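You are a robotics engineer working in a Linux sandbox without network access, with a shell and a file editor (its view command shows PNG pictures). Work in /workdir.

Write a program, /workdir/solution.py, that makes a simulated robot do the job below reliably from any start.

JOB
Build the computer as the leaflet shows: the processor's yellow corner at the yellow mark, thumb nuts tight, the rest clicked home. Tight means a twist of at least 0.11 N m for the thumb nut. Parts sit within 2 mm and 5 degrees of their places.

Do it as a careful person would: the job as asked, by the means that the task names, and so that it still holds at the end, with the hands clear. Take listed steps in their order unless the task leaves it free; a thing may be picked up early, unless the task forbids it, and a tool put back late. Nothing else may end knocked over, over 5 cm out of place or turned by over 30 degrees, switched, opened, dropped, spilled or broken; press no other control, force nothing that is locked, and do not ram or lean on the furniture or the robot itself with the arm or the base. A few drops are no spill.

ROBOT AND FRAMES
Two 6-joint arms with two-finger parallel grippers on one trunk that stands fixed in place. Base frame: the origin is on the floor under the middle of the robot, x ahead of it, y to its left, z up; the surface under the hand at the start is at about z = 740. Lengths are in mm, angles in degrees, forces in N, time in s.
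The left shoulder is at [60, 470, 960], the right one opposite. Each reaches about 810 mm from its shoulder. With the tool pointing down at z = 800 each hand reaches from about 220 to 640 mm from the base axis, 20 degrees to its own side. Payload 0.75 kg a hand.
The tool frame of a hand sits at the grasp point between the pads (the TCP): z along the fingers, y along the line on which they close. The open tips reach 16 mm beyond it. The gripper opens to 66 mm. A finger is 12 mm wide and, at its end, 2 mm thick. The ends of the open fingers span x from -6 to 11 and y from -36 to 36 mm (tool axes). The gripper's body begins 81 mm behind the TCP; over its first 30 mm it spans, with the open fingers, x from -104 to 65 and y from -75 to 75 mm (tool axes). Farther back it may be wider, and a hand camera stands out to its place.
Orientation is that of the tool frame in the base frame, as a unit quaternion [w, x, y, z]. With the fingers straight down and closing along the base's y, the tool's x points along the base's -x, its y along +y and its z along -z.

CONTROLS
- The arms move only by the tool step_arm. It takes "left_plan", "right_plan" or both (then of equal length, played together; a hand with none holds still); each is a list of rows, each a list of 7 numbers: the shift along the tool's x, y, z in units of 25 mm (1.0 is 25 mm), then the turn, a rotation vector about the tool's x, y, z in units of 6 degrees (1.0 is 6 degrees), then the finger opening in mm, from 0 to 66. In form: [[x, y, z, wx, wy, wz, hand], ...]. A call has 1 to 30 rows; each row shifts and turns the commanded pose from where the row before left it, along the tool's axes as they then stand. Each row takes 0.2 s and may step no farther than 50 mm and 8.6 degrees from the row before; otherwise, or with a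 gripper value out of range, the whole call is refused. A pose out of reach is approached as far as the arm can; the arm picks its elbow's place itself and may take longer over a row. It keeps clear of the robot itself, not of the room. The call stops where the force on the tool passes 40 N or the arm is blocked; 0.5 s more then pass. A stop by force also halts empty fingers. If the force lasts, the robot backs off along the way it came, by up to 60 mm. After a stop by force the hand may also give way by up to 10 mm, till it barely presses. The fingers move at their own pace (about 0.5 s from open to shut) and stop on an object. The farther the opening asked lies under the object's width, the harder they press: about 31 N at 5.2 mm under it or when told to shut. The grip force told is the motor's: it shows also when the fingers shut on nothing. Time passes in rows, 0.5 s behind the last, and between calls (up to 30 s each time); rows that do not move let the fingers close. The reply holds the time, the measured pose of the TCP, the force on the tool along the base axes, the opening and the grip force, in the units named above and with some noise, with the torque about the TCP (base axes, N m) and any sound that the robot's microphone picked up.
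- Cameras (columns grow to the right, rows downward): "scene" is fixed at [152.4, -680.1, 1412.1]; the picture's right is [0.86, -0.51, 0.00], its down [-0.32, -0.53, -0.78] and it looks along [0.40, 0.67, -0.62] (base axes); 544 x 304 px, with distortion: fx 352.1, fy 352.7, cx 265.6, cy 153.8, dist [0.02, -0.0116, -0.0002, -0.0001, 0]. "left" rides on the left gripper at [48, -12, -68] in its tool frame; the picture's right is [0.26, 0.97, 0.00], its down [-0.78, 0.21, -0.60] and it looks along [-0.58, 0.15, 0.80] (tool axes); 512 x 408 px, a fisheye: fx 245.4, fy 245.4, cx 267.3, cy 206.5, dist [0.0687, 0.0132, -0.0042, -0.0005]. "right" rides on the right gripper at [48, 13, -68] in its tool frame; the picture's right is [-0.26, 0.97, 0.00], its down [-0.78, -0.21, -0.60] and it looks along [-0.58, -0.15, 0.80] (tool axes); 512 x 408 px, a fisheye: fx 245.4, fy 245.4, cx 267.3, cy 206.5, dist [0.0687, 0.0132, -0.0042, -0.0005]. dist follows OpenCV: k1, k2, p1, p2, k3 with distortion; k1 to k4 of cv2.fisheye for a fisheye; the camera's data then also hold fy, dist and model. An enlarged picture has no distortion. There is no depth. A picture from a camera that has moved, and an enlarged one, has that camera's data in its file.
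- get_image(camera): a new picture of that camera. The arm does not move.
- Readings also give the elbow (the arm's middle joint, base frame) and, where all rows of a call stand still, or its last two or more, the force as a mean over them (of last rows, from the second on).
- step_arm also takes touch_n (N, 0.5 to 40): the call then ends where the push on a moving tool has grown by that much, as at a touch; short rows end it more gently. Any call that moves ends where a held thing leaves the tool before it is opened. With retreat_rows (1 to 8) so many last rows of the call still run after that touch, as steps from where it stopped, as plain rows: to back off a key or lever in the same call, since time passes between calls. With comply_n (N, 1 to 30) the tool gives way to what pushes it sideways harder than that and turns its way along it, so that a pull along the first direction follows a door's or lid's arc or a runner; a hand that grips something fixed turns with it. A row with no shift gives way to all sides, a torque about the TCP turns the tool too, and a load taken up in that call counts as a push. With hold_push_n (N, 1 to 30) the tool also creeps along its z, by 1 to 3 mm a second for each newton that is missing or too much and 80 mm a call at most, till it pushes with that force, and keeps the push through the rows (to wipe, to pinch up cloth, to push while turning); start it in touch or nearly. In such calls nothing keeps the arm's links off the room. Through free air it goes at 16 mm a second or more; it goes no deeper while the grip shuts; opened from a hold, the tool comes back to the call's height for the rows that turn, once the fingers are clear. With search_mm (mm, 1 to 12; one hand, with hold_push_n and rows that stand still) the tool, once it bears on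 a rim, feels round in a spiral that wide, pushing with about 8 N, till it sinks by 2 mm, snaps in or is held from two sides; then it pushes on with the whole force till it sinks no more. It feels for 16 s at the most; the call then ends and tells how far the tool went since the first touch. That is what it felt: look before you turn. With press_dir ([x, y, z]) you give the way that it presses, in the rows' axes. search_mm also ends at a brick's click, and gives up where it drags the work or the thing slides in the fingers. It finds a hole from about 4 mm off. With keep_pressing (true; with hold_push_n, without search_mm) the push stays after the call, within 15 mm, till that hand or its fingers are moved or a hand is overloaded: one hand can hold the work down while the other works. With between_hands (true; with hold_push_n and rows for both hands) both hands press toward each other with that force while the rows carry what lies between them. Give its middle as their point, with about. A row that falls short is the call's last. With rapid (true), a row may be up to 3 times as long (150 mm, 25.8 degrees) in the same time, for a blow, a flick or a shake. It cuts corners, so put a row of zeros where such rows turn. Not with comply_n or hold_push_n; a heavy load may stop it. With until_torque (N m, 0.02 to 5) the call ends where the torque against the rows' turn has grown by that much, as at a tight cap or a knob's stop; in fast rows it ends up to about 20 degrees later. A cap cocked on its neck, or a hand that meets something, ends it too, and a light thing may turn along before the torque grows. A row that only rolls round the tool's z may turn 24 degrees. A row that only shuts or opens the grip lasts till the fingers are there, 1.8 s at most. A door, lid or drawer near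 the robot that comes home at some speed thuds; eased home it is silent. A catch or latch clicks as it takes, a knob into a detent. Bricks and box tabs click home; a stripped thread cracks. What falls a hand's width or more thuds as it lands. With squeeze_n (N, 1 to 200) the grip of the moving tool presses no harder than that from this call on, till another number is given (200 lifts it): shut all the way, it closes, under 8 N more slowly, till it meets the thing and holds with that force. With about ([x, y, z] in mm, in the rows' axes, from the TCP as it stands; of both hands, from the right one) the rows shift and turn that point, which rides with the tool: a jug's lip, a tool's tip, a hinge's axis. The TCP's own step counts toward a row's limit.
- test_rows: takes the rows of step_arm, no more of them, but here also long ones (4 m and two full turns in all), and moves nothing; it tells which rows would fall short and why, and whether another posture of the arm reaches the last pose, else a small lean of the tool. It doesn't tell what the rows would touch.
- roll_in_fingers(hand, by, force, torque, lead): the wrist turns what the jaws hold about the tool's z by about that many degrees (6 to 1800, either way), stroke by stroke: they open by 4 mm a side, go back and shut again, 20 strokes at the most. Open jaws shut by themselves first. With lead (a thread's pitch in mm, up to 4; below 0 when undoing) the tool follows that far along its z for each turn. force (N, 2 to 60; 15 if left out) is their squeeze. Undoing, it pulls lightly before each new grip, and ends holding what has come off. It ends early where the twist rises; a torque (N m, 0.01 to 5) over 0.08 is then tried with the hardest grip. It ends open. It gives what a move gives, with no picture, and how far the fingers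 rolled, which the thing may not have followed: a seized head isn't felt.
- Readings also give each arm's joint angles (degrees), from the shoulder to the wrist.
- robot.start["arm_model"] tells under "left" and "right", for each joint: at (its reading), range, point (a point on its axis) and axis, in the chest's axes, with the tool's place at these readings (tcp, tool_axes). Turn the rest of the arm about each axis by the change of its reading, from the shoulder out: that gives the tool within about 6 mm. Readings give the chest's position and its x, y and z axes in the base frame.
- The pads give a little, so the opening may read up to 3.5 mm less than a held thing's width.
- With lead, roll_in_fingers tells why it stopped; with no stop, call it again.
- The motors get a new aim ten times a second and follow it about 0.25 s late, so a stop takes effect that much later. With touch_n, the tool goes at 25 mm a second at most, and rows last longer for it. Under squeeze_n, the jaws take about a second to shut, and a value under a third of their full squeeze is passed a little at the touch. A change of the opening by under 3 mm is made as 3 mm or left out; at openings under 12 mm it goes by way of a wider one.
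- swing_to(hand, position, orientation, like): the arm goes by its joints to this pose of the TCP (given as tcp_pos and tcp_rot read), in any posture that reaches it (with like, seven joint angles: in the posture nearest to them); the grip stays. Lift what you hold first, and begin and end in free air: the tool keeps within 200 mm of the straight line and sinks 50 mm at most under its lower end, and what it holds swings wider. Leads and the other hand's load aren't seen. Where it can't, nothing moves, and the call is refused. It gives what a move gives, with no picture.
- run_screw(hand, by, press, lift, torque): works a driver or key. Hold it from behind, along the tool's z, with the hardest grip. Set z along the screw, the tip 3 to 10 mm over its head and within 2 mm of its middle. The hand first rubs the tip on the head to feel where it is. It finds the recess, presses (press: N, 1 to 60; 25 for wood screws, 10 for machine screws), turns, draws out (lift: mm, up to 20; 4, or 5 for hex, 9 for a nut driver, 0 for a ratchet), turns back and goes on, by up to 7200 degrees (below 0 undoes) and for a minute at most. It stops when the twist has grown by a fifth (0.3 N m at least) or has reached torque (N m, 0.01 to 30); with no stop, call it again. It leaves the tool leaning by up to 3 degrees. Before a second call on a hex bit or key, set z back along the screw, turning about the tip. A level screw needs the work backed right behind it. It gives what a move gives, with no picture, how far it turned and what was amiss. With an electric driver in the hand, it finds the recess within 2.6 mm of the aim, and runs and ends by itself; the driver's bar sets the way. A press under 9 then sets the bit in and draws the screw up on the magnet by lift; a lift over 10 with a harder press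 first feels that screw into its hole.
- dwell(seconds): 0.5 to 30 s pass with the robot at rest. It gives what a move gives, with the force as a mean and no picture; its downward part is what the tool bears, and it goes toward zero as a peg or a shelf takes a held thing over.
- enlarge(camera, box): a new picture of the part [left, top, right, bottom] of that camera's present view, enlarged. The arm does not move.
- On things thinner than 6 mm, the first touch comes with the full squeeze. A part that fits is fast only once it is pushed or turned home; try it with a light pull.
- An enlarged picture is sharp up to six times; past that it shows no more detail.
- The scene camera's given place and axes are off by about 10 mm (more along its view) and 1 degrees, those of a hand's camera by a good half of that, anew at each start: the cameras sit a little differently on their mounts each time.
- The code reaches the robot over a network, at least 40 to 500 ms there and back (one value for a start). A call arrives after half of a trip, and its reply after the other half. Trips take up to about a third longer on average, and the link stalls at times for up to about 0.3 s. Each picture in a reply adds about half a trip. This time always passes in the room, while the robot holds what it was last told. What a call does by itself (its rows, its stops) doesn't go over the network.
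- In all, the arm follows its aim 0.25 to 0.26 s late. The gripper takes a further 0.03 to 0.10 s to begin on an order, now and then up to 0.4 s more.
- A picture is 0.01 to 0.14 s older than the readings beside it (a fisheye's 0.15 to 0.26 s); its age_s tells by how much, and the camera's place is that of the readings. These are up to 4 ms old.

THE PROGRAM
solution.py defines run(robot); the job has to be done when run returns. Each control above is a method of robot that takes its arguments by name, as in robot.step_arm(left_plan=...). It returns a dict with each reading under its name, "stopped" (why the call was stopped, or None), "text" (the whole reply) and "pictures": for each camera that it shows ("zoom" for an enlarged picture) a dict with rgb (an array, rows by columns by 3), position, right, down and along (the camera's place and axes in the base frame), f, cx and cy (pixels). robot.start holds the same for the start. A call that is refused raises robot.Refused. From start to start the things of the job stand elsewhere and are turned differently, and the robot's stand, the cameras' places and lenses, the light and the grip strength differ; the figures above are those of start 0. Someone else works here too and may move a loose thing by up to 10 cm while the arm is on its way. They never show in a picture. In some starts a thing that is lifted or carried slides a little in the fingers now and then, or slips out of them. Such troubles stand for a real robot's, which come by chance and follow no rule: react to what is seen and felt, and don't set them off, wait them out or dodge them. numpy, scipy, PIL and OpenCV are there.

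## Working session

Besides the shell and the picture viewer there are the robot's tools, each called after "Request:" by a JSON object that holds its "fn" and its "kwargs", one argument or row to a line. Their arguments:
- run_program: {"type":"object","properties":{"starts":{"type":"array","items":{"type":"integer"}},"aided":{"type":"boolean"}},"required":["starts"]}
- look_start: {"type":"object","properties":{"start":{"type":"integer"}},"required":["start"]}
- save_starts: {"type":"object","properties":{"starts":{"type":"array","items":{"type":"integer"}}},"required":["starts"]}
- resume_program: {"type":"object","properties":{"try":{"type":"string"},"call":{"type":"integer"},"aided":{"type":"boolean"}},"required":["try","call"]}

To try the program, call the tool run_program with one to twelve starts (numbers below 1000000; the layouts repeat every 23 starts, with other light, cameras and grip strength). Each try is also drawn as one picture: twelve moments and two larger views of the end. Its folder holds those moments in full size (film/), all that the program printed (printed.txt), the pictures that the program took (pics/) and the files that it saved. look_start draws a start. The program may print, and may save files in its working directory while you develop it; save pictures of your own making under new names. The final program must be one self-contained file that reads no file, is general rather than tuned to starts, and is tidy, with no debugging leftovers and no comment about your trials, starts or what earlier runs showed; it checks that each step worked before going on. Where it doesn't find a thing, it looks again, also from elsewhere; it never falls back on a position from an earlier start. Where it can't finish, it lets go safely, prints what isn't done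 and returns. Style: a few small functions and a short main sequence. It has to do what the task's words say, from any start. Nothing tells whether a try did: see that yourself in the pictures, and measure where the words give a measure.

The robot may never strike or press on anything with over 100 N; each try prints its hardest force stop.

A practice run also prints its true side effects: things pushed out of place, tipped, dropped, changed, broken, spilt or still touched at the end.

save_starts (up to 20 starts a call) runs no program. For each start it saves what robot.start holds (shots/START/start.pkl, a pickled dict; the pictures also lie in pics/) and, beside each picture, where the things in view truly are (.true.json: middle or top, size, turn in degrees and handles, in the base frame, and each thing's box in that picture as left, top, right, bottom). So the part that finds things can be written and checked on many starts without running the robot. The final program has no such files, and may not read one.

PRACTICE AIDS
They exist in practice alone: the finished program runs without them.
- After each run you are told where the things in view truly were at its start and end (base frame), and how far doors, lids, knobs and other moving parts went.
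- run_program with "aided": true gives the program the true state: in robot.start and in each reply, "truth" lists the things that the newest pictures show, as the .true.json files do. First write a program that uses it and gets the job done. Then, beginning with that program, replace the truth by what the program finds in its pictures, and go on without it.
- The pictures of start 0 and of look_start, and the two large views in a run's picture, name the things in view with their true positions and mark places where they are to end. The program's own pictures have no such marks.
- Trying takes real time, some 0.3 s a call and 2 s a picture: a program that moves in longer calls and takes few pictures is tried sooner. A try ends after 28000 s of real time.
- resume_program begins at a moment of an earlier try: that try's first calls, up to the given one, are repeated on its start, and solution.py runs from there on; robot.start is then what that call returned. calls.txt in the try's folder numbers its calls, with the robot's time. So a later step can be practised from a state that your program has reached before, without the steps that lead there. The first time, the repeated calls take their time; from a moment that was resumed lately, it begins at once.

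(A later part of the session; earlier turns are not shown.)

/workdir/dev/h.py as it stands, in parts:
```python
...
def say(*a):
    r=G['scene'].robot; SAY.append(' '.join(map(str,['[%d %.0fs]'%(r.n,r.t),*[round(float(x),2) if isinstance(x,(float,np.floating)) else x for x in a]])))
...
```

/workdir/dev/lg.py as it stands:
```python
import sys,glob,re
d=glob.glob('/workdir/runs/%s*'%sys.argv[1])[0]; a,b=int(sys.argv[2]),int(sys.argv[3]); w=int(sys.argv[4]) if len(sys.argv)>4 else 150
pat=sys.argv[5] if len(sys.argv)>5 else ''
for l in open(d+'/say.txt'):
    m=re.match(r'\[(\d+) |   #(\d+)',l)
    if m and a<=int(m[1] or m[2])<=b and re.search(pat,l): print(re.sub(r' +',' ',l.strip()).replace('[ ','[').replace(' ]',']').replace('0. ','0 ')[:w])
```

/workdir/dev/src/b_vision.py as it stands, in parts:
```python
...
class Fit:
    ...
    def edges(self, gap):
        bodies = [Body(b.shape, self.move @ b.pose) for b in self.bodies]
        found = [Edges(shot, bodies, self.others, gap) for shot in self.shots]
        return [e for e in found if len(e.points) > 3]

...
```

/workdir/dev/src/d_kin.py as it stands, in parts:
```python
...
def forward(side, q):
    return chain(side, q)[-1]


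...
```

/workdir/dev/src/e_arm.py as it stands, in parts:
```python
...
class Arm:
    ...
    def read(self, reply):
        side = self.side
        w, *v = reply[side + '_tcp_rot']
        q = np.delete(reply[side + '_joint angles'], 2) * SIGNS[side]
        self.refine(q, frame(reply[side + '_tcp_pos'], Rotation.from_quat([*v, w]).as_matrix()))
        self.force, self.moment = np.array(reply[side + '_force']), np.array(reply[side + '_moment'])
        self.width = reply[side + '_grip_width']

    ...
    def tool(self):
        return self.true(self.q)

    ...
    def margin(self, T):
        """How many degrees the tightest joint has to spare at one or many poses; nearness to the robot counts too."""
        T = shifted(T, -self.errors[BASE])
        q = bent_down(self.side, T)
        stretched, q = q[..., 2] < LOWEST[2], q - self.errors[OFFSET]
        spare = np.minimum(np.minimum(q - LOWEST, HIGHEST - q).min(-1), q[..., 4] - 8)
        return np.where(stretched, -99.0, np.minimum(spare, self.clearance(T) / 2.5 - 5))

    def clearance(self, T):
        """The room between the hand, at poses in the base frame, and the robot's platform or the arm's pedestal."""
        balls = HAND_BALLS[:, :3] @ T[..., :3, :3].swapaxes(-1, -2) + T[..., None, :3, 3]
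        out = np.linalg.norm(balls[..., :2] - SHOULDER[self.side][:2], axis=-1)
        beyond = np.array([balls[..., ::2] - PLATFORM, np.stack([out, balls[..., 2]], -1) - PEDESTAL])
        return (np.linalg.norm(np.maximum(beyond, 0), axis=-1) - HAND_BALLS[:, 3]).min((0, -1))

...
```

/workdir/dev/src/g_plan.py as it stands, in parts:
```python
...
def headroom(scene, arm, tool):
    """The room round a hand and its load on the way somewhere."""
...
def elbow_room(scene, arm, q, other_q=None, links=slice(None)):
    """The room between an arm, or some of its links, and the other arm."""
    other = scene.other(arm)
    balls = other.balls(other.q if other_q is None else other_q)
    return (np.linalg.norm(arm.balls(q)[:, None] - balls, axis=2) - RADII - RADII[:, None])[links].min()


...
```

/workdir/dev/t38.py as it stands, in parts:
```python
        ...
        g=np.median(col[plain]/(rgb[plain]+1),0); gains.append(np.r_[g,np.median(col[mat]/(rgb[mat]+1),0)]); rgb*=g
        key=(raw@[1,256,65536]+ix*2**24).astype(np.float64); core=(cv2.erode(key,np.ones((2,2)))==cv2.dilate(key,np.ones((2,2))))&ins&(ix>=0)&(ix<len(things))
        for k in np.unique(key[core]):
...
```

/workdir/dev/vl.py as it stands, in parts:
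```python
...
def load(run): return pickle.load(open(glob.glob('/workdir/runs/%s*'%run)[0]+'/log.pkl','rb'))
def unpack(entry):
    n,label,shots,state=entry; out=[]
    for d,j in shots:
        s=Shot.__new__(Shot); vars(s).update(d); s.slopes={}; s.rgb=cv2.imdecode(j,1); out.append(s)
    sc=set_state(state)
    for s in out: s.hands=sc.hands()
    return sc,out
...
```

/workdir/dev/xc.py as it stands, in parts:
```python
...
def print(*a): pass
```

```bash
cd /workdir/dev; grep -n "STEP" ../runs/045_start225/say.txt | head -8 | cut -c1-60; awk '/STEP 5/{f=1} f' ../runs/045_start225/say.txt | sed 's/  */ /g; s/\[ /[/g; s/np.float64//g' | grep -v "spot\|slide\|settled\|reconsider\|pick look" | cut -c1-130 | head -75
```

```text
109:[430 659s] STEP 0 True wall 970 cpu 131
167:[588 1097s] STEP 1 True wall 1408 cpu 188
266:[924 1787s] STEP 2 False wall 1849 cpu 252
284:[994 1898s] STEP 3 True wall 1934 cpu 267
302:[1062 2013s] STEP 4 True wall 2039 cpu 283
359:[1224 2502s] STEP 5 True wall 2456 cpu 327
612:[1998 5008s] STEP 6 False wall 4131 cpu 587
630:[2053 5100s] STEP 7 True wall 4185 cpu 596
[1224 2502s] STEP 5 True wall 2456 cpu 327
[1225 2505s] checkpoint s5
[1233 2518s] study 0.74 [-185.7 174.8 3.97] [-0.62 0.77 -0.15] -51.41
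[1240 2533s] study 0.59 [-184.5 174.08 3.56] [-0.61 0.78 -0.1 ] -51.99
[1240 2533s] INSTALL thumb nut left 3.32 [-9.66 2.59 38.3 11.77 89.44 -11.77] 90.0 5.742653806380773
[1245 2555s] build 0.68 [0.62 -1.58 -1.23 -0.05 0.08 -0.61] [-5.62 38.95 -0. 0. 0. -5.89]
[1261 2581s] at grasp True [-0.45 0.8 -0.07 -0.01 0.1 0.02]
[1262 2582s] gripped 16.3 [0.15 0.02 -0.14 0.03 0.05 0.13] [-2.8 2. 2. ]
[1275 2621s] build 0.69 [0.16 -0.83 -0.81 -0.17 -0.07 -0.17] [-5.52 38.82 -0. 0. 0. -6.03]
[1287 2634s] sight True [True, True] [0.33 -1.52 30.37 2.15 0.4 -0.15] [-0.64 -0.14 -0.31 -0.46 -2.59 0.08]
[1295 2644s] sight True [True, True] [0.69 0.58 9.25 -0.08 0.18 -0.08] [-0.75 0.12 -0.5 -0.72 -2.66 0.08]
[1304 2657s] peck 0 [0.14 -0.44 0.89 -0.75 -0.28 0.25] [-5.9 2.5 4.3]
[1311 2663s] sight True [True, True] [0.02 0.08 0.98 0.14 -0.27 0.18] [-0.73 0.12 -0.39 -1.2 -3.58 0.06]
[1320 2676s] DONE thumb nut True False [-0.39 -0.33 0.41 -0.04 0.18 -0. ]
[1320 2676s] strokes left 154 35.0 4.7
[1339 2724s] [-0.32 -1.8 1.97] [0.68 0.02 1.2 ] [0.01 -0.2 0.06] [-6.7 0.8 0. ] 16.3
[1343 2740s] [-0.07 -0.82 -0.62] [0.27 -0.13 -0.41] [-0.03 -0.12 0.05] [-8.6 1.6 2.2] 16.3
[1347 2757s] [-0.87 0.22 -0.26] [0.15 -0.12 -0.13] [-0.04 0.01 0.08] [-5.4 0.5 0.4] 16.3
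[1351 2773s] [0.01 0.02 -0.05] [-0.11 -0.7 0.04] [-0.1 -0.04 0.06] [-7.3 2.7 1. ] 16.3
[1355 2790s] [-0.82 -0.31 0.81] [0.14 -0.49 1.39] [-0.07 -0.1 0.06] [-6.2 0.2 -0.5] 16.3
[1359 2806s] [-0.09 -0.05 0.09] [-0.19 -0.9 0.59] [-0.07 -0.07 0.04] [-6.9 2.4 0.8] 16.3
[1363 2823s] [0.67 0.27 0.79] [-0.57 -1.81 1.29] [-0.11 -0.13 0.03] [-6.9 2.9 1.7] 16.3
[1367 2840s] [-0.3 1.07 -0.03] [-0.51 -1.2 0.06] [-0.07 -0.01 0.04] [-7.6 3.8 1.3] 16.3
[1371 2856s] [-0.55 0.41 0. ] [-0.46 -0.61 0.8 ] [-0.11 -0.17 0.05] [-5.5 1.4 0.3] 16.3
[1375 2872s] [0.02 0.84 -0.03] [-0.58 -1.29 0.17] [-0.07 -0.11 0.02] [-6.3 1.7 0.6] 16.3
[1379 2889s] [-0.97 -0.65 -0.42] [-0.34 0.24 -0.06] [0.04 0.05 0.07] [-1.3 0.5 1.6] 16.3
[1383 2906s] [-0.41 -0.92 0.86] [-0.36 -0.27 1.01] [-0.12 -0.15 0.05] [-5.1 2.1 -0.3] 16.3
[1387 2922s] [-0.28 -0.17 0.22] [-0.43 -0.49 0.71] [-0.06 -0.12 0.03] [-5.6 1.9 1.1] 16.7
[1391 2939s] [-0.2 -0.34 0.35] [-0.13 -0.41 0.56] [-0.03 -0.01 0.07] [-1.4 -0.5 1.7] 16.7
[1395 2956s] [0.16 -0.72 0.66] [-0.07 0.01 0.73] [-0.04 -0.1 0.14] [-4.8 -0.1 -1.2] 16.3
[1399 2972s] [0.37 -0.82 0.34] [0.72 3.58 -0.16] [0.01 0.12 0.11] [-2.2 -0.1 1.1] 16.7
[1403 2988s] [-0.86 -0.88 0.22] [0.39 3.89 0.04] [0.01 0.06 0.1 ] [-4.8 -0.3 -0.5] 16.3
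[1407 3005s] [-0.87 0.21 -0.87] [0.23 3.52 -1.03] [-0.06 0.02 0.13] [-6.2 -0.3 0.3] 16.3
[1411 3021s] [-0.96 1.35 -0.78] [-0.24 2. -1.05] [0.06 0.06 0.15] [-5.3 1.3 0.7] 16.3
[1415 3038s] [0.14 -0.39 -0.16] [0.3 2.94 -0.56] [-0.04 0.11 0.11] [-5.1 0.5 1.1] 16.3
[1419 3054s] [-0.37 0.12 -0.87] [0.45 3.64 -0.82] [0.01 0.05 0.13] [-6.4 -0.3 1.5] 16.3
[1423 3070s] [-0.23 0.5 0.15] [-0.21 1.82 -0.17] [-0.02 -0.02 0.13] [-5.4 0. 1.2] 16.3
[1427 3075s] build 0.96 [-0.71 1.73 0.15 0.01 -0.01 0.11] [-5.69 39.6 -0. 0. 0. -5.92]
[1432 3080s] screwed False -2.49 False ((0.0), (0.0), (0.0))
[1432 3080s] TROUBLE the thumb nut is not down
[1440 3100s] build 0.8 [0.16 -0.31 -0.03 0.08 0.02 0.13] [-5.52 39.16 -0. 0. 0. -5.78]
[1442 3102s] build 0.82 [-0. 0.02 -0.06 0.08 0.01 -0.02] [-5.5 39.19 -0. 0. 0. -5.8 ]
[1447 3110s] study 0.77 [91.37 133.16 58.2 ] [0.01 -0. 1. ] -65.66
[1452 3120s] study 0.53 [91.89 133.41 57.16] [0. -0. 1.] -68.03
[1457 3139s] study 0.58 [91.95 133.57 56.16] [0.01 -0. 1. ] 28.35
[1457 3139s] strokes left 154 35.0 1.16
[1472 3181s] [0.62 -0.43 2.88] [-0.33 -0.61 -0.2 ] [0.02 -0.02 0.14] [-5.1 1. 0.4] 16.3
[1477 3198s] [0.53 -1.11 0.24] [0.56 1.41 -0.44] [-0.01 -0.14 0.11] [-3.4 1.7 0.7] 16.3
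[1481 3215s] [1.18 -0.67 -0.32] [0.54 1.57 -0.56] [0.06 0.01 0.06] [-1.2 1.1 3. ] 16.3
[1485 3232s] [0.18 0.06 -0.56] [0.54 1.84 -0.72] [0.01 0.03 0.05] [-1.7 -0.4 1.1] 16.3
[1489 3248s] [0.04 -0.39 -0.01] [0.34 1.07 -0.19] [-0.02 0.01 0.06] [-4.3 -0.1 1.3] 16.3
[1493 3265s] [-0.8 -0.67 -0.57] [0.26 0.91 -0.48] [-0.01 0.02 0.02] [-3.8 0.9 0.1] 16.3
[1497 3281s] [-0.24 -0.45 0.07] [0.55 0.82 0.01] [-0.03 -0.06 0.14] [-5.3 1.3 1.1] 16.3
[1501 3298s] [-0.46 -0.4 0.51] [0.59 1.7 0.41] [0.01 -0.18 0.06] [-5.4 0.3 -0.8] 16.7
[1505 3314s] [-1.95 0.2 -2.15] [0.1 2.16 -1.49] [-0.01 -0.01 0.11] [-4.1 -0.2 -0.2] 16.7
[1509 3330s] [-1.62 1. -2.65] [-0.4 2.05 -1.87] [-0.01 0. 0.15] [-5.3 1.4 -0.1] 16.7
[1513 3347s] [-1.25 0.52 -2.03] [-0.59 0.96 -1.41] [-0.07 -0.09 0.1 ] [-4.2 0.6 -0.9] 16.7
[1517 3352s] build 0.88 [-0.12 0.7 0.07 0. -0. 0.07] [-5.55 39.54 -0. 0. 0. -5.74]
[1522 3357s] screwed False -2.44 False ((0.0), (0.0), (0.0))
[1522 3357s] TROUBLE the thumb nut is not down
[1531 3378s] build 0.8 [-0.06 -0.13 -0.01 0.09 0.01 -0.03] [-5.59 39.4 0. 0. 0. -5.76]
[1533 3380s] build 0.79 [-0.06 0.01 0.06 0.06 0.03 0. ] [-5.63 39.37 0. 0. 0. -5.76]
[1538 3387s] study 0.69 [91.4 133.98 58.07] [-0.01 0. 1. ] 32.52
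[1545 3407s] study 0.4 [92.25 133.73 54.86] [0.04 -0.01 1. ] 29.37
[1550 3427s] study 0.57 [91.87 134.44 55.59] [0.01 0.01 1. ] 107.46
[1550 3427s] strokes left 161 35.0 0.59
[1565 3479s] [-0.92 -0.62 2.05] [-1.47 -0.54 -0.75] [-0.05 0.07 0.05] [-3.2 -0.1 0. ] 16.3
[1571 3498s] [1.05 0.03 0.96] [-0.48 -0.16 0.41] [-0.03 -0.03 0.1 ] [-3.4 0.9 0.2] 16.3
[1575 3516s] [0.7 -1.35 0.94] [0.7 1.8 0.74] [-0.02 -0.16 0.06] [-4.8 0.3 0.2] 16.3
[1579 3533s] [-0.24 -0.46 0.93] [0.31 0.32 0.77] [0. -0.08 0.14] [-5.1 1.5 0. ] 16.3
[1583 3550s] [1.23 -0.77 -0.48] [1.51 3.44 -0.22] [-0.02 -0.07 0.14] [-5.5 1.2 0.4] 16.3
[1587 3567s] [-0.21 -0.29 0.92] [1.39 3.34 0.78] [-0.02 0. 0.05] [-5.5 1. 1. ] 16.3
[1591 3584s] [0.24 0.96 0.57] [1.58 4.75 0.56] [-0.01 0.05 0.2 ] [-4. -0.2 0.1] 16.3
[1595 3601s] [-0.52 0.11 0.23] [0.84 2.87 0.27] [-0.05 0.08 0.16] [-4.9 -0.9 0.2] 16.3
[1599 3618s] [-0.83 0.94 0.21] [-0.72 0.34 0.25] [0.03 -0.01 0.14] [-3.7 1.3 1. ] 16.7
```

```bash
cd /workdir/dev; cat > t76.py <<'EOF'
import glob,re,sys,numpy as np
for d in sorted(glob.glob('/workdir/runs/%s*'%sys.argv[1])):
    cur=None; out=[]
    for l in open(d+'/say.txt'):
        m=re.match(r'\[(\d+) (\d+)s\] (.*)',l)
        if not m: continue
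        t=m[3]
        if t.startswith('strokes'): cur=dict(h=t.split()[1:],m=[])
        elif cur is not None and t.startswith('slip '): cur['m'].append('S%d'%round(100*float(re.findall(r'\[(.*?)\]',t)[0].split()[2])))
        elif cur is not None and t.startswith('['): cur['m'].append('%d'%round(100*float(re.findall(r'\[(.*?)\]',t)[-2].split()[2])))
        elif cur is not None and t.startswith('screwed'):
            ms=cur['m']; base=np.median([int(x) for x in ms[:6] if x[0]!='S'] or [0])
            print(d[-3:],cur['h'][0][0],cur['h'][1],cur['h'][2][:2],'n',len(ms),'base %d'%base,' '.join(ms[-6:]),'|',*t.split()[1:4]); cur=None
EOF
python t76.py 045; grep -h "left the tool" ../runs/045_start213/say.txt | head -2; grep -h "grasp_force" -r ../runs/045_start225/*.txt | head -2
```

```text
207 r 182 0. n 14 base 5 3 5 7 6 19 S-5 | True -0.36 True
207 l 112 45 n 24 base 5 5 5 4 21 24 21 | True -0.9 True
207 l 98 45 n 27 base 5 4 6 10 21 27 16 | True -0.76 True
207 l 154 35 n 17 base 4 3 6 5 12 14 12 | True -0.85 True
211 r 182 0. n 15 base 3 6 6 2 16 37 33 | True -1.13 True
211 l 105 35 n 25 base 4 2 3 12 30 20 16 | True -0.74 True
211 l 98 45 n 28 base 5 -1 5 13 26 26 24 | True -0.96 True
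211 l 154 25 n 17 base 5 5 6 5 23 23 28 | True -0.85 True
213 r 182 0. n 14 base 3 5 7 6 5 15 S-3 | True -0.36 True
213 l 105 35 n 27 base 6 1 7 10 16 12 14 | True -1.18 True
213 l 98 45 n 27 base 5 1 4 6 19 19 16 | True -0.76 True
213 l 154 35 n 21 base 8 7 0 12 17 17 19 | True -2.16 True
216 r 161 25 n 21 base 6 9 6 11 15 18 14 | True -2.49 True
216 l 112 45 n 23 base 5 6 7 4 18 15 15 | True -0.67 True
216 l 70 45 n 38 base 6 4 3 7 19 21 18 | True -0.62 True
216 l 133 45 n 23 base 4 14 12 5 13 13 12 | True -1.74 True
218 r 182 0. n 15 base 4 7 2 5 13 20 19 | True -1.13 True
218 l 133 25 n 24 base 7 9 11 14 18 19 18 | True -2.02 True
218 l 112 45 n 23 base 5 5 1 5 17 29 27 | True -0.67 True
218 l 161 25 n 17 base 2 3 7 7 20 27 22 | True -1.12 True
219 r 182 0. n 15 base 4 4 7 7 19 25 18 | True -1.13 True
219 l 126 35 n 21 base 5 6 5 14 30 26 25 | True -0.85 True
219 l 98 45 n 27 base 6 4 5 8 24 17 19 | True -0.76 True
219 l 154 25 n 17 base 6 5 1 5 30 29 25 | True -0.85 False
220 r 161 25 n 21 base 4 5 8 3 5 18 16 | False -2.49 True
220 l 112 45 n 23 base 5 6 7 7 17 26 25 | True -0.67 True
220 l 98 45 n 27 base 4 7 7 11 23 21 18 | True -0.76 True
220 l 147 25 n 18 base 6 4 2 2 30 17 15 | True -0.9 True
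222 r 182 0. n 14 base 4 3 6 5 7 26 S-2 | True -0.36 True
222 l 98 45 n 27 base 0 2 6 15 20 14 19 | True -0.76 True
222 l 98 45 n 30 base 3 14 17 7 15 15 19 | True -1.37 True
222 l 140 25 n 19 base 5 5 4 5 22 24 22 | True -0.92 True
223 r 182 0. n 16 base 4 0 3 10 20 13 13 | True -1.52 True
223 l 112 35 n 23 base 3 6 6 7 19 18 22 | True -0.67 True
223 r 91 45 n 32 base 3 7 10 10 20 16 16 | True -1.27 True
223 l 133 45 n 19 base 4 4 6 6 12 19 22 | True -0.62 True
225 l 182 0. n 15 base 5 6 5 4 25 16 S2 | True -0.74 True
225 l 119 45 n 22 base 5 6 4 2 14 23 18 | True -0.78 True
225 l 154 35 n 22 base 6 10 13 15 11 13 13 | False -2.49 False
225 l 154 35 n 11 base 6 2 14 6 11 15 10 | False -2.44 False
225 l 161 35 n 9 base 8 14 14 5 20 16 14 | False -2.49 False
225 l 161 35 n 15 base 20 22 16 8 28 27 10 | False -2.64 False
225 l 161 25 n 12 base 27 31 27 32 27 30 26 | False -2.72 False
225 l 161 25 n 11 base 24 21 19 19 23 18 14 | False -2.44 False
225 l 161 15 n 11 base 16 17 17 15 13 20 16 | False -2.63 False
225 l 161 15 n 11 base 12 9 13 9 6 10 12 | False -2.49 False
226 r 175 15 n 17 base 6 7 13 11 15 17 19 | True -1.65 True
226 l 105 45 n 29 base 3 10 16 16 10 24 S-1 | True -1.4 True
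226 l 56 45 n 53 base 5 8 11 4 16 15 17 | True -1.07 True
226 l 140 35 n 18 base 5 6 7 7 13 26 25 | True -0.62 True
228 r 182 0. n 16 base 5 7 4 2 13 19 21 | True -1.52 True
228 l 112 35 n 23 base 6 6 22 25 26 22 16 | True -0.67 True
228 r 98 45 n 30 base 5 21 20 12 20 19 19 | True -1.37 True
228 l 133 35 n 21 base 6 6 8 13 19 17 18 | True -1.18 True
   #260 step_arm: stopped in row 19 (right hand): the held thing left the tool; the commanded pose is now the measured one
```

```bash
cd /workdir/dev; f() { python lg.py $1 $2 $3 ${4:-150} | sed 's/np.float64//g' | grep -v "spot\|slide [0-9.]* None\|settled\|reconsider"; }; f 045_start228 395 530 | head -50; echo; f 045_start228 596 612; echo; f 045_start228 1392 1408
```

```text
[395 859s] screwed True -1.52 True ((0.19811131487749511), (0.4047477869696756), (0.19447031656977676))
[395 859s] STEP 1 True wall 1110 cpu 160
[396 862s] checkpoint s1
[396 862s] INSTALL thumb nut left 0.23 [-0.56 0.56 47.26 61.68 148.9 -10.88] 20.0 12.37812975609988
[401 875s] build 0.71 [-0.9 -0.57 -0.55 0.07 0.15 0.06] [-14.62 32.65 0 0 0 6.12]
[409 884s] pick look 0.72 [1.52 -0.67 -0.86 -0.31 0.06 -2.71]
[413 890s] pick look 0.65 [0.38 0.3 -0.45 -0.03 -0.03 -0.09]
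[418 898s] at grasp True [-0.44 -0.21 0.71 -0.33 -0.18 -0.12]
[419 900s] gripped 16.3 [-0.49 -0.28 0.63 -0.46 -0.24 -0.1] [0.5 -2.3 -0.7]
[429 912s] sight True [True, True] [-0.74 -2.87 30.41 -1.1 -0.54 -0.58] [0.04 0.05 0 0.32 -0.15 0.01]
[436 922s] sight True [True, True] [0.59 0.4 10.09 -0.09 -0.06 -0.4] [-0.32 0.04 -0.19 0.37 0.02 0.01]
[445 934s] peck 0 [1.57 -0.93 1.5 -0.22 -0.32 0.29] [-0.5 0.3 4.7]
[452 940s] sight True [True, True] [0.02 0.46 -0.37 -0.05 0.04 0.42] [0.11 -0.24 -0.35 0.36 -0.22 -0.01]
[461 952s] DONE thumb nut True False [-0.1 0.5 -0.09 -0.22 0.04 -0.]
[461 952s] strokes left 126 35.0 4.7
[476 982s] [1.77 -2.34 4.11] [-7.21 -0.11 -8.68] [-0.24 -0.15 0.18] [-2.3 -0.6 -0.4] 16.3
[484 1001s] [1.51 -2.58 5.79] [-4.89 1.75 -6.52] [-0.05 -0.01 0.08] [0 -3. 0.8] 16.3
[486 1013s] [2.36 -0.08 3.55] [-7.99 -1.32 -6.35] [0 0.11 0.13] [2.1 -2.4 -0.5] 16.3
[488 1026s] [1.01 3.6 -5.05] [-5.58 6.26 -19.14] [-0.05 -0.07 0.07] [-2.7 0.2 9.3] 0.0
[488 1026s] TROUBLE the thumb nut is not on its stud
[495 1038s] build 0.75 [2.78 -0.5 -0.45 -0.08 0.01 -1.27] [-11.96 33.3 0 0 0 4.86]
[497 1040s] build 0.76 [-0.05 -0.17 -0.42 -0.08 0.01 -0.03] [-11.98 33.28 0 0 0 4.83]
#498 step_arm: stopped in row 7 (left hand): the force on the tool passed its limit at 40 N (the readings are from after the stop); the commanded pose
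[498 1044s] TROUBLE the left arm stopped in row 7 (left hand): the force on the tool passed its limit at 40 N (the readings are from after the stop); 
[504 1053s] build 0.78 [0.13 0.05 -0.22 -0.05 -0.04 -0.03] [-11.84 33.37 0 0 0 4.8]
[506 1056s] build 0.77 [-0.05 0.1 -0.31 -0.06 -0.04 0.05] [-11.86 33.43 0 0 0 4.84]
#507 step_arm: stopped in row 3 (left hand): the force on the tool passed its limit at 40 N (the readings are from after the stop); the commanded pose
[507 1058s] TROUBLE the left arm stopped in row 3 (left hand): the force on the tool passed its limit at 40 N (the readings are from after the stop); 
[515 1077s] build 0.82 [-0.01 0.03 0.28 0.08 -0.07 0.17] [-11.87 33.24 0 0 0 5.]
[517 1080s] build 0.82 [-0.13 0.08 0.33 0.08 -0.07 -0.03] [-11.98 33.26 0 0 0 4.97]
[522 1086s] found 0.14 [120.31 172.5 31.71] [-0.4 0.12 0.91]
[522 1086s] study 0.67 [116.3 174.25 44.57] [-0.25 0.03 0.97] -129.54
[530 1108s] study 0.8 [110.78 174.85 45.82] [0 0 1.] -130.76
[530 1108s] strokes left 112 35.0 4.7

[596 1410s] screwed True -0.67 True ((0.08200500446107853), (-0.7340723825204414), (0.13933811378100278))
[596 1410s] STEP 2 True wall 1658 cpu 203
[597 1413s] checkpoint s2
[597 1413s] INSTALL processor left 1.93 [-5.09 0 16.62 0 135. 0.] 45.0 4.913281208581736
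[601 1423s] build 0.73 [0.68 0.13 -0.77 -0.16 -0.13 0.14] [-11.58 34.23 0 0 0 5.18]
#607 step_arm: stopped in row 3 (left hand): the force on the tool passed its limit at 40 N (the readings are from after the stop); the commanded pose
[607 1432s] TROUBLE the left arm stopped in row 3 (left hand): the force on the tool passed its limit at 40 N (the readings are from after the stop); 

[1398 3277s] build 0.72 [0.77 -0.07 -0.83 0.09 0.04 0.24] [-9.9 34.1 0 0 0 3.78]
#1404 step_arm: stopped in row 8 (left hand): the force on the tool passed its limit at 40 N (the readings are from after the stop); the commanded pos
[1404 3288s] TROUBLE the left arm stopped in row 8 (left hand): the force on the tool passed its limit at 40 N (the readings are from after the stop);
```

```bash
cd /workdir/dev; python lg.py 045_start228 530 570 110 | head -8; cat > t77.py <<'EOF'
import sys
ARG=sys.argv[:]; __name__='x'
exec(open('/workdir/dev/vl.py').read())
L=load('%s_start%s'%tuple(ARG[1].split('/')))
a=int(ARG[2])
for n in map(int,ARG[3:]):
    e=[e for e in L if e[0]<=n][-1]
    sc,shots=unpack(e); arm=sc.arms[a]
    print(e[0],e[1],'q',arm.q.round(0),'tool',arm.tool[:3,3].round(0),arm.tool[:3,2].round(2),'F',arm.force,'lead',(arm.aim-arm.q).round(1),'\n   edges',arm.edges.round(1).tolist(),'head %.0f elbow %.0f margin %.0f clear %.0f'%(headroom(sc,arm,arm.tool),elbow_room(sc,arm,arm.q),arm.margin(arm.tool),arm.clearance(forward(arm.side,arm.q))))
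EOF
python t77.py 045/228 0 461 470 488 498 507 607 1404; cat src/d_kin.py | head -40
```

```text
[530 1108s] spot thumb nut 0.08
[530 1108s] reconsider [1.01 0.99 0.22 0.04 -0.17 -0.29] [1. 1. -0.99 0.13 -0.13 -0.01]
[530 1108s] reconsider [1. 0.99 0.33] [1. 1. -1.]
[530 1108s] study 0.8 [110.78 174.85 45.82] [0 0 1.] -130.76
[530 1108s] strokes left 112 35.0 4.7
[542 1149s] [0.55 -0.58 1.56] [0.85 -0.18 1.88] [0 0 0.08] [-5.3 0.4 0.7] 16.3
[545 1161s] [0.83 -0.65 1.64] [0.47 -0.79 2.66] [0.03 -0.13 0.07] [-5.2 3.4 -0.5] 16.3
[547 1172s] [-0.34 -0.58 -0.15] [-0.15 -0.43 0.86] [-0.1 -0.08 0.05] [-8.9 4. 2.4] 16.3
461 inspect 0.81 q [-33.  54.  45.  -5.  58.   4.] tool [104. 179. 100.] [ 0.27 -0.2  -0.94] F [ 0.9 -1.7 -0.3] lead [-0.1 -2.1 -0.9  0.5  0.1 -0.6] 
   edges [[-0.1, 0.0, 0.0, 0.1, 0.1, -0.1], [-0.0, -0.2, -0.0, 0.1, 0.1, -0.1]] head 16 elbow 87 margin 15 clear 359
467 screw q [-33.  44.  69.  -7.  28.   5.] tool [104. 177. 101.] [ 0.46 -0.35 -0.81] F [ 1.  -0.3  1. ] lead [ 0.3 -0.5 -0.1 -0.2 -0.5  0.3] 
   edges [[-0.1, 0.0, -0.1, 0.1, 0.1, -0.1], [0.0, 0.0, 0.1, 0.1, 0.1, -0.1]] head 17 elbow 96 margin 20 clear 343
488 trouble q [-24.  64.  32. -39.  67.  75.] tool [111. 174.  90.] [-0.01 -0.6  -0.8 ] F [-2.7  0.2  9.3] lead [0.3 0.3 0.1 0.8 0.3 0.5] 
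   edges [[-0.2, 0.1, -0.4, -0.1, 0.2, -0.1], [0.0, 0.1, -0.4, -0.1, 0.2, -0.1]] head 5 elbow 125 margin 5 clear 368
498 trouble q [-24.  60.  23. -36.  85.  63.] tool [ 88. 186. 174.] [-0.1  -0.55 -0.83] F [-1.  -0.6 -1.5] lead [-0.  -1.3 -0.7 -0.5  0.  -0. ] 
   edges [[-0.1, 0.3, -0.2, -0.1, 0.1, -0.0], [0.0, 0.0, -0.3, -0.1, 0.1, -0.0]] head 21 elbow 151 margin 1 clear 383
507 trouble q [-24.  60.  25. -36.  88.  60.] tool [ 74. 192. 164.] [-0.17 -0.52 -0.84] F [ 5.  -1.3 -0.5] lead [-0.  -1.3 -0.6 -0.4  0.  -0. ] 
   edges [[-0.1, 0.2, -0.1, -0.0, 0.1, -0.0], [0.0, 0.0, -0.2, -0.0, 0.1, -0.0]] head 27 elbow 168 margin 3 clear 368
607 trouble q [-25.  59.  23. -32.  85.  53.] tool [ 88. 186. 183.] [-0.06 -0.5  -0.86] F [ 3.6 -0.9  0.6] lead [-0.1 -1.9  0.  -0.5 -0.6  0.4] 
   edges [[-0.2, -0.5, 0.5, -0.1, -0.5, 0.4], [0.0, -0.4, 0.5, -0.1, -0.5, 0.4]] head 24 elbow 221 margin 1 clear 385
1404 trouble q [ -30.   57.   25.  -39.   77. -130.] tool [ 56. 108. 213.] [-0.06 -0.64 -0.76] F [-0.4 -0.1 -2.5] lead [ 0.  -1.2 -0.8 -0.5  0.1 -0.1] 
   edges [[0.0, 0.5, -0.5, 0.0, 0.3, -0.1], [-0.0, 0.2, 0.0, 0.0, 0.3, -0.1]] head 30 elbow 35 margin 3 clear 368


# ---------------------------------------------------------------- arm kinematics

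SHOULDER = {'left': np.array([60.0, 470, 960]), 'right': np.array([60.0, -470, 960])}
SIGNS = {'left': np.array([-1, 1, 1, -1, 1, -1]), 'right': np.ones(6)}
AXES = (Z, Y, Y, Z, Y, Z)
LINKS = np.array([(0, 0, 0), (60, 0, 300), (0, 0, 300), (0, 0, 0), (0, 0, 0), (0, 0, 199.7)])
LOWEST, HIGHEST = np.array([-170, -100, 22, -165, -100, -170]), np.array([170, 69, 153, 165, 120, 170])


def chain(side, q):
    """The frame of each joint, and last that of the tool."""
    frames = [frame(SHOULDER[side])]
    for turn, axis, link in zip(q, AXES, LINKS):
        R = rot(axis * turn)
        frames.append(frames[-1] @ frame(R @ link, R))
    return frames


def forward(side, q):
    return chain(side, q)[-1]


def jacobian(side, q):
    """Shift (mm) and turn (degrees) of the tool per degree of each joint."""
    *joints, tool = chain(side, q)
    axes = np.array([T[:3, :3] @ axis for T, axis in zip(joints, AXES)])
    arms = tool[:3, 3] - np.array([T[:3, 3] for T in joints])
    return np.hstack([np.radians(np.cross(axes, arms)), axes]).T


def bent_down(side, T):
    """Joint angles with the wrist bent down for one or many tool poses; beyond reach, the elbow is under its range."""
    x, y, z = (T[..., :3, 3] - LINKS[5, 2] * T[..., :3, 2] - SHOULDER[side]).T
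    upper, fore, crank = np.hypot(60, 300), 300, heading((300, 60))
    bend = np.arccos(np.clip((x * x + y * y + z * z - upper ** 2 - fore ** 2) / (2 * upper * fore), -1, 0.99))
    lift = heading((z, np.hypot(x, y))) - heading((upper + fore * np.cos(bend), fore * np.sin(bend)))
    q = [heading((x, y)), lift - crank, np.degrees(bend) + crank]
    M = T[..., :3, :3].swapaxes(-1, -2) @ rot(np.multiply.outer(q[0], Z)) @ rot(np.multiply.outer(q[1] + q[2], Y))
```

```bash
cd /workdir/dev; sed -n '40,70p' src/d_kin.py; cat > t78.py <<'EOF'
import sys
ARG=sys.argv[:]; __name__='x'
exec(open('/workdir/dev/vl.py').read())
for d in sorted(glob.glob('/workdir/runs/045*')+glob.glob('/workdir/runs/042*')):
    L=load(d.split('/')[-1]); out={}
    for n,label,shots,state in L:
        arms=pickle.loads(state)[0]
        for a in arms:
            if a['q'][2]<40:
                k=(label.split()[0],a['side'][0],a['held']); out[k]=min(out.get(k,99),round(a['q'][2]))
    print(d[-3:],'L%d'%(int(d[-3:])%23),' '.join('%s/%s/%s:%d'%(*k,v) for k,v in out.items()))
EOF
python t78.py | cut -c1-220
```

```text
    M = T[..., :3, :3].swapaxes(-1, -2) @ rot(np.multiply.outer(q[0], Z)) @ rot(np.multiply.outer(q[1] + q[2], Y))
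    x, y, z = M[..., 2, :].T
    return np.stack([*q, heading((x, y)), heading((z, np.hypot(x, y))), heading((-M[..., 0, 2], M[..., 1, 2]))], -1)


def inverse(side, T, near=None):
    """Joint angles for a tool pose: with the wrist bent down, or else closest to `near`."""
    q = bent_down(side, T)
    if near is None:
        return q
    options = q, q * [1, 1, 1, 1, -1, 1] + [0, 0, 0, 180, 0, 180]
    return min((near + wrap(option - near) for option in options), key=lambda option: np.abs(option - near).sum())


def gap(A, B):
    """Shift and turn, along the base axes, that lead from pose B to pose A."""
    return np.r_[A[:3, 3] - B[:3, 3], rotvec(A[:3, :3] @ B[:3, :3].T)]


def between(A, B, share):
    d = gap(B, A) * share
    return frame(A[:3, 3] + d[:3], rot(d[3:]) @ A[:3, :3])


def backed(tool, distance):
    return tool @ frame(-distance * Z)


def aimed(azimuth, tilt, roll=0):
    """Tool orientation whose fingers lean by `tilt` from straight down toward `azimuth`."""
    return rot(Z * azimuth) @ rot(Y * (180 - tilt)) @ rot(Z * roll)
162 L1 study/l/None:40 handle/l/None:39 post/l/None:39 pick/l/None:39 held/l/None:40 inspect/l/None:40 screw/l/None:40 screw/r/None:39 build/l/None:39 build/r/None:29 inspect/r/None:36 study/r/None:29 trouble/l/None:39
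163 L2 build/l/None:26 build/r/None:35 post/r/None:35 pick/r/None:35 held/r/None:35 trouble/r/None:35
164 L3 build/l/None:18 screw/r/None:39 build/r/None:34 inspect/r/None:34 post/r/None:38 pick/r/None:38 held/r/None:38 held/l/3:39 study/l/None:18 inspect/l/None:18 pick/l/None:18 held/l/None:18 post/l/None:18
165 L4 build/r/None:26 post/r/None:27 pick/r/None:27 held/r/None:26 inspect/r/None:26 screw/r/None:26 build/l/None:23 inspect/l/None:33 study/l/None:23 trouble/l/None:33 study/r/None:37 handle/l/None:40 held/r/11:40 held
166 L5 build/l/None:28 build/r/None:33 inspect/r/None:33 study/r/None:29 inspect/l/None:28 study/l/None:30 trouble/l/None:30 post/l/None:28 pick/l/None:28 held/l/None:28
168 L7 build/r/None:28 build/l/None:32 post/l/None:33 pick/l/None:33 held/l/None:32 inspect/l/None:32 screw/l/None:32 study/l/None:32 post/r/None:39 pick/r/None:39 held/r/None:39 inspect/r/None:33 screw/r/None:39 held/l/
169 L8 study/r/None:27 build/r/None:27 inspect/r/None:27 survey/r/None:27 held/r/13:40 held/r/16:35
171 L10 build/l/None:13 inspect/r/None:36 build/r/None:36 held/l/5:34 inspect/l/None:26 held/l/3:38 held/l/4:35 post/r/None:36 pick/r/None:36 held/r/None:36 screw/r/None:36 study/l/None:17 trouble/l/None:13 post/l/None:1
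175 L14 build/l/None:29 screw/r/None:40 build/r/None:37 inspect/r/None:37 held/l/5:36 inspect/l/None:34 held/r/13:39 held/r/15:33
178 L17 begin/l/None:19 study/l/None:34 build/l/None:34 post/l/None:34 pick/l/None:34 held/l/None:36 inspect/l/None:36 screw/l/None:36 build/r/None:23 inspect/r/None:23 trouble/l/None:34
181 L20 build/r/None:36 post/r/None:36 pick/r/None:36 held/r/None:36 trouble/r/None:38 inspect/r/None:37 build/l/None:31 study/l/None:28 trouble/l/None:28 inspect/l/None:31 post/l/None:31 pick/l/None:31 held/l/None:31 he
183 L22 build/r/None:29 post/r/None:29 pick/r/None:31 held/r/None:30 inspect/r/None:30 held/r/11:17 trouble/r/11:17 study/l/None:39 trouble/l/None:39
207 L0 build/r/None:36 post/r/None:36 pick/r/None:36 inspect/r/None:37 held/l/4:36 build/l/None:22 inspect/l/None:22 pick/l/None:22 held/l/None:22 study/l/None:22 post/l/None:22 held/r/15:36 held/r/16:32
211 L4 build/r/None:30 post/r/None:30 pick/r/None:30 held/r/7:39 screw/r/None:39 inspect/r/None:34 held/l/3:38 build/l/None:23 inspect/l/None:23 study/l/None:23 post/l/None:23 held/l/None:31 trouble/l/None:35
213 L6 build/r/None:31 post/r/None:31 pick/r/None:31 build/l/None:21 screw/r/None:40 inspect/r/None:39 inspect/l/None:21 post/l/None:21 build/l/4:40 post/l/4:40 held/l/4:39 pick/l/None:21 held/l/None:21 study/l/None:21 h
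216 L9 build/r/None:30 post/r/None:31 held/r/None:31 inspect/r/None:31 study/r/None:28 held/l/None:33 inspect/l/None:33 build/l/None:34 study/l/None:34 post/l/None:34 pick/l/None:34 held/r/15:40
218 L11 build/r/None:33 post/r/None:33 pick/r/None:34 held/l/4:40 inspect/l/None:14 build/l/None:14 post/l/None:14 pick/l/None:26 study/l/None:26 study/r/None:37 trouble/r/None:34 held/l/None:26 held/r/15:34
219 L12 build/l/None:30 screw/r/None:39 build/r/None:38 inspect/r/None:37 study/r/None:40 inspect/l/None:30 study/l/None:29 pick/l/None:30 held/l/None:30 post/l/None:30 build/r/16:34 post/r/16:34 held/r/16:33
220 L13 build/r/None:23 post/r/None:33 pick/r/None:33 inspect/r/None:23 study/r/None:28 build/l/None:33 inspect/l/None:32 study/l/None:32 pick/l/None:32 held/l/None:32 post/l/None:35 held/r/16:32
222 L15 build/r/None:34 post/r/None:34 pick/r/None:34 held/l/6:36 inspect/l/None:25 build/l/None:25 post/l/None:25 held/l/4:33 pick/l/None:25 held/l/None:25 study/l/None:25 held/r/16:31 inspect/r/None:32
223 L16 build/l/None:33 inspect/l/None:33 post/l/None:33 held/l/2:40 held/r/15:31 inspect/r/None:30 build/r/None:28 post/r/None:30 held/r/16:35
225 L18 build/r/None:31 post/r/None:31 held/r/None:31 inspect/r/None:31 build/l/None:22 inspect/l/None:22 pick/r/None:37 held/l/3:38 trouble/l/None:22 study/r/None:31 held/r/15:37
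226 L19 build/r/None:21 inspect/r/None:21 held/l/2:37 build/l/None:33 inspect/l/None:33 study/l/None:33 pick/l/None:33 trouble/l/None:33 held/r/13:40 study/r/None:38 post/r/None:35 held/r/15:32
228 L21 trouble/l/None:23 build/l/None:23 build/r/None:31 trouble/r/None:31 inspect/l/None:35 post/l/None:23 post/r/None:38 pick/r/None:38 held/r/None:38 inspect/r/None:35 study/r/None:31 study/l/None:35 pick/l/None:35 h
```

```bash
cd /workdir/dev; python lg.py 045_start216 2345 2500 120 'DRAG|haul|TROU|build|gripped' | awk '/haul/{n++; if(n%3) next} {print}' | head -40;  python lg.py 045_start219 1080 1200 120 'DRAG|haul|TROU|build|gripped' | awk '/haul/{n++; if(n%2) next} {print}' | head -24; grep -h "was blocked" ../runs/045_start216/say.txt | head -1
```

```text
[2346 4663s] DRAG 11.22 3.25 0.84 [-28. -24. 0.] 0.0 1 [65.5 -127. 25.83]
[2362 4710s] gripped 15.6 [-0.14 0.31 0.11 -0 0.05 0.05] [2.8 2. -0.2]
[2365 4714s] haul [-8.49 -66.47 0.05 -0.34 0.71 -6.32] [-0.98 -8.32 -0.] [2.8 12.4 0.1] 15.7
[2368 4718s] haul [-7.12 -64.59 -0.25 -0.17 0.47 -6.05] [-0.84 -11.6 -0.] [2.9 16.5 0.] 15.7
[2371 4722s] haul [-5.62 -59.7 -0.35 -0.03 0.15 -5.49] [-0.28 -14.55 -0.] [1.2 20.7 0.3] 15.7
[2372 4723s] TROUBLE the right arm stopped in row 2 (right hand): the arm was blocked; the commanded pose is now the mea
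[2381 4738s] build 0.75 [0.32 -0.61 -0.46 -0.01 0.02 -0.22] [-33.89 29.24 0 0 0 5.28]
[2383 4740s] build 0.75 [-0.18 0.07 -0.37 -0.01 0.03 0.03] [-34.03 29.33 0 0 0 5.32]
[2383 4740s] DRAG 9.72 3.27 0.79 [-28. -24. 0.] 0.0 1 [65.5 -127. 25.41]
[2392 4767s] gripped 15.6 [-0.07 0.34 -0.05 -0.04 -0.07 -0.11] [4.3 3.1 0.4]
[2395 4771s] haul [-4.44 -58.78 -0.69 -0.46 0.65 -5.46] [-0.67 -8.34 -0.] [4.2 13.1 -0.7] 15.7
[2398 4775s] haul [-2.25 -55.68 -0.73 -0.16 0.31 -4.9] [-0.17 -11.48 -0.] [0.7 15.8 0.] 15.7
[2401 4779s] TROUBLE the right arm stopped in row 2 (right hand): the arm was blocked; the commanded pose is now the mea
[2410 4799s] build 0.75 [0.76 -1.19 -0.35 -0.08 0.04 -0.55] [-35.61 23.95 0 0 0 4.27]
[2412 4801s] build 0.77 [-0.15 -0.2 -0.17 -0.06 0.02 -0.03] [-35.72 23.87 0 0 0 4.24]
[2412 4801s] DRAG 8.79 4.35 1.07 [-28. -24. 0.] 0.0 1 [65.5 -93. 26.04]
[2424 4831s] gripped 15.7 [-1.07 -0 0.58 -0.05 0.22 -0.35] [4.2 2.6 -0.7]
[2425 4832s] haul [2.02 -51.74 -0.14 -0.26 0.48 -4.47] [0.24 -6.08 -0.] [8.8 16.5 0.2] 15.7
[2428 4836s] haul [2.46 -50.87 -0.1 -0.46 0.4 -4.45] [0.85 -9.48 -0.] [6. 17.5 0.] 15.7
[2431 4840s] haul [3.1 -48.26 -0.22 -0.29 0.16 -4.29] [1.6 -12.63 -0.] [2.7 20 0.2] 15.7
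[2433 4843s] TROUBLE the right arm stopped in row 2 (right hand): the arm was blocked; the commanded pose is now the mea
[2442 4861s] build 0.76 [0.46 -0.51 -0.12 -0.09 -0.03 -0.61] [-37.1 18.28 0 0 0 3.44]
[2444 4864s] build 0.76 [-0.2 0.26 -0.04 -0.07 -0.05 0.1] [-37.26 18.48 0 0 0 3.52]
[2444 4864s] DRAG 8.41 5.0 1.19 [-28. -24. 0.] 0.0 1 [80.5 -127. 25.41]
[2452 4891s] gripped 15.6 [-0.27 0.21 -1.9 -0.05 0.13 -0.2] [-0.8 -1.8 2.2]
[2454 4894s] haul [1.79 -46.97 -0.07 -0.22 0.56 -3.83] [0.27 -7.3 -0.] [6.3 14.6 -1.5] 15.7
[2457 4898s] haul [2.17 -46.17 -0.02 -0.26 0.6 -3.75] [0.5 -10.71 -0.] [2.3 15.9 -2.5] 15.7
[2460 4902s] TROUBLE the right arm stopped in row 2 (right hand): the arm was blocked; the commanded pose is now the mea
[2469 4917s] build 0.77 [1.08 -2.56 -0.48 -0.02 0.04 -0.86] [-37.78 13.86 0 0 0 2.85]
[2471 4920s] build 0.75 [-0.09 -0.21 -0.47 -0.04 0.04 -0.02] [-37.9 13.78 0 0 0 2.85]
[2475 4929s] build 0.71 [0.59 -1.2 -0.46 0.07 0.07 -0.11] [-37.33 12.85 0 0 0 2.74]
[2489 4951s] gripped 5.9 [0.68 -0.16 -0.14 0 -0.05 -0.17] [-2.1 -0.8 0.1]
[2500 4983s] build 0.71 [1.26 0.19 -0.2 -0.07 -0.05 -0.05] [-36.27 13.09 0 0 0 2.69]
[1081 2381s] DRAG 7.13 2.03 0.68 [-16. -34. 0.] 0.0 1 [65.5 -127. 24.79]
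[1095 2423s] gripped 15.6 [-0.01 0.52 0.15 0.02 -0.26 0.05] [1.9 -0.2 -1.7]
[1097 2425s] haul [7.05 -79.36 -0.54 -0.72 0.78 -0.88] [0.67 -7.35 -0.] [9.4 18.6 0.] 15.6
[1099 2427s] haul [7.16 -79.23 -0.66 -0.67 0.75 -0.88] [1. -9.65 -0.] [6.8 19.6 0.9] 15.6
[1101 2429s] haul [7.52 -77.18 -0.66 -0.35 0.58 -0.89] [1.43 -11.7 -0.] [3.2 19. -0.4] 15.6
[1103 2432s] haul [7.34 -73.87 -0.93 0 0.23 -0.71] [1.92 -13.56 -0.] [-0.2 19.1 0.] 15.6
[1104 2433s] TROUBLE the right arm stopped in row 2 (right hand): the arm was blocked; the commanded pose is now the mea
[1113 2445s] build 0.78 [-0.02 -1.22 -0.34 0.16 0.03 -0.29] [-24.98 38.12 0 0 0 0.46]
[1115 2447s] build 0.77 [0.07 0.02 -0.33 0.15 0.02 0.01] [-24.99 38.15 0 0 0 0.49]
[1115 2447s] DRAG 6.27 2.12 0.61 [-16. -34. 0.] 0.0 1 [65.5 -127. 24.79]
[1123 2473s] gripped 15.6 [0.79 0.56 -0.21 0.27 -0.23 -0.22] [-0.1 -1.3 1.7]
[1125 2475s] haul [8. -72.96 -0.55 -0.73 0.89 -1.03] [0.79 -7.34 -0.] [5.4 14.6 -4.7] 15.6
[1127 2478s] haul [7.95 -72.67 -0.64 -0.75 0.94 -1.04] [1.01 -9.64 -0.] [6.9 18.8 -3.1] 15.6
[1129 2480s] haul [9.51 -67.69 -0.93 -0.18 0.4 -0.81] [1.72 -11.27 -0.] [0.4 18.6 -1.3] 15.6
[1131 2482s] haul [9.46 -67.59 -1.02 -0.3 0.58 -0.85] [2.48 -13.53 -0.] [1.1 21.5 -1.2] 15.6
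[1132 2483s] TROUBLE the right arm stopped in row 2 (right hand): the arm was blocked; the commanded pose is now the mea
[1141 2500s] build 0.76 [1.7 -3.03 0.11 0.19 0.07 -0.87] [-25.63 30.19 0 0 0 0.01]
[1143 2502s] build 0.76 [0.01 0.01 0.02 0.18 0.05 -0.01] [-25.66 30.14 0 0 0 0.02]
[1143 2502s] DRAG 5.9 2.98 0.79 [-16. -34. 0.] 0.0 1 [65.5 -127. 26.04]
[1152 2532s] gripped 15.6 [0.86 0.29 0.16 0.01 -0.29 0.15] [-3. -3.4 1.8]
[1154 2534s] haul [9.61 -64.23 -0.32 -0.56 0.19 -0.67] [1.07 -7.29 -0.] [3.7 14.3 -3.9] 15.6
[1156 2537s] haul [9.66 -63.95 -0.44 -0.58 0.23 -0.8] [1.41 -9.57 -0.] [3.2 16. -4.3] 15.6
[1158 2539s] haul [9.77 -63.55 -0.53 -0.51 0.19 -0.8] [1.79 -11.83 -0.] [1.7 17. 0.2] 15.6
[1160 2541s] haul [9.51 -61.64 -0.64 -0.43 0.2 -0.62] [2.19 -13.88 -0.] [-1.7 20 -0.7] 15.6
   #2372 step_arm: stopped in row 2 (right hand): the arm was blocked; the commanded pose is now the measured one
```

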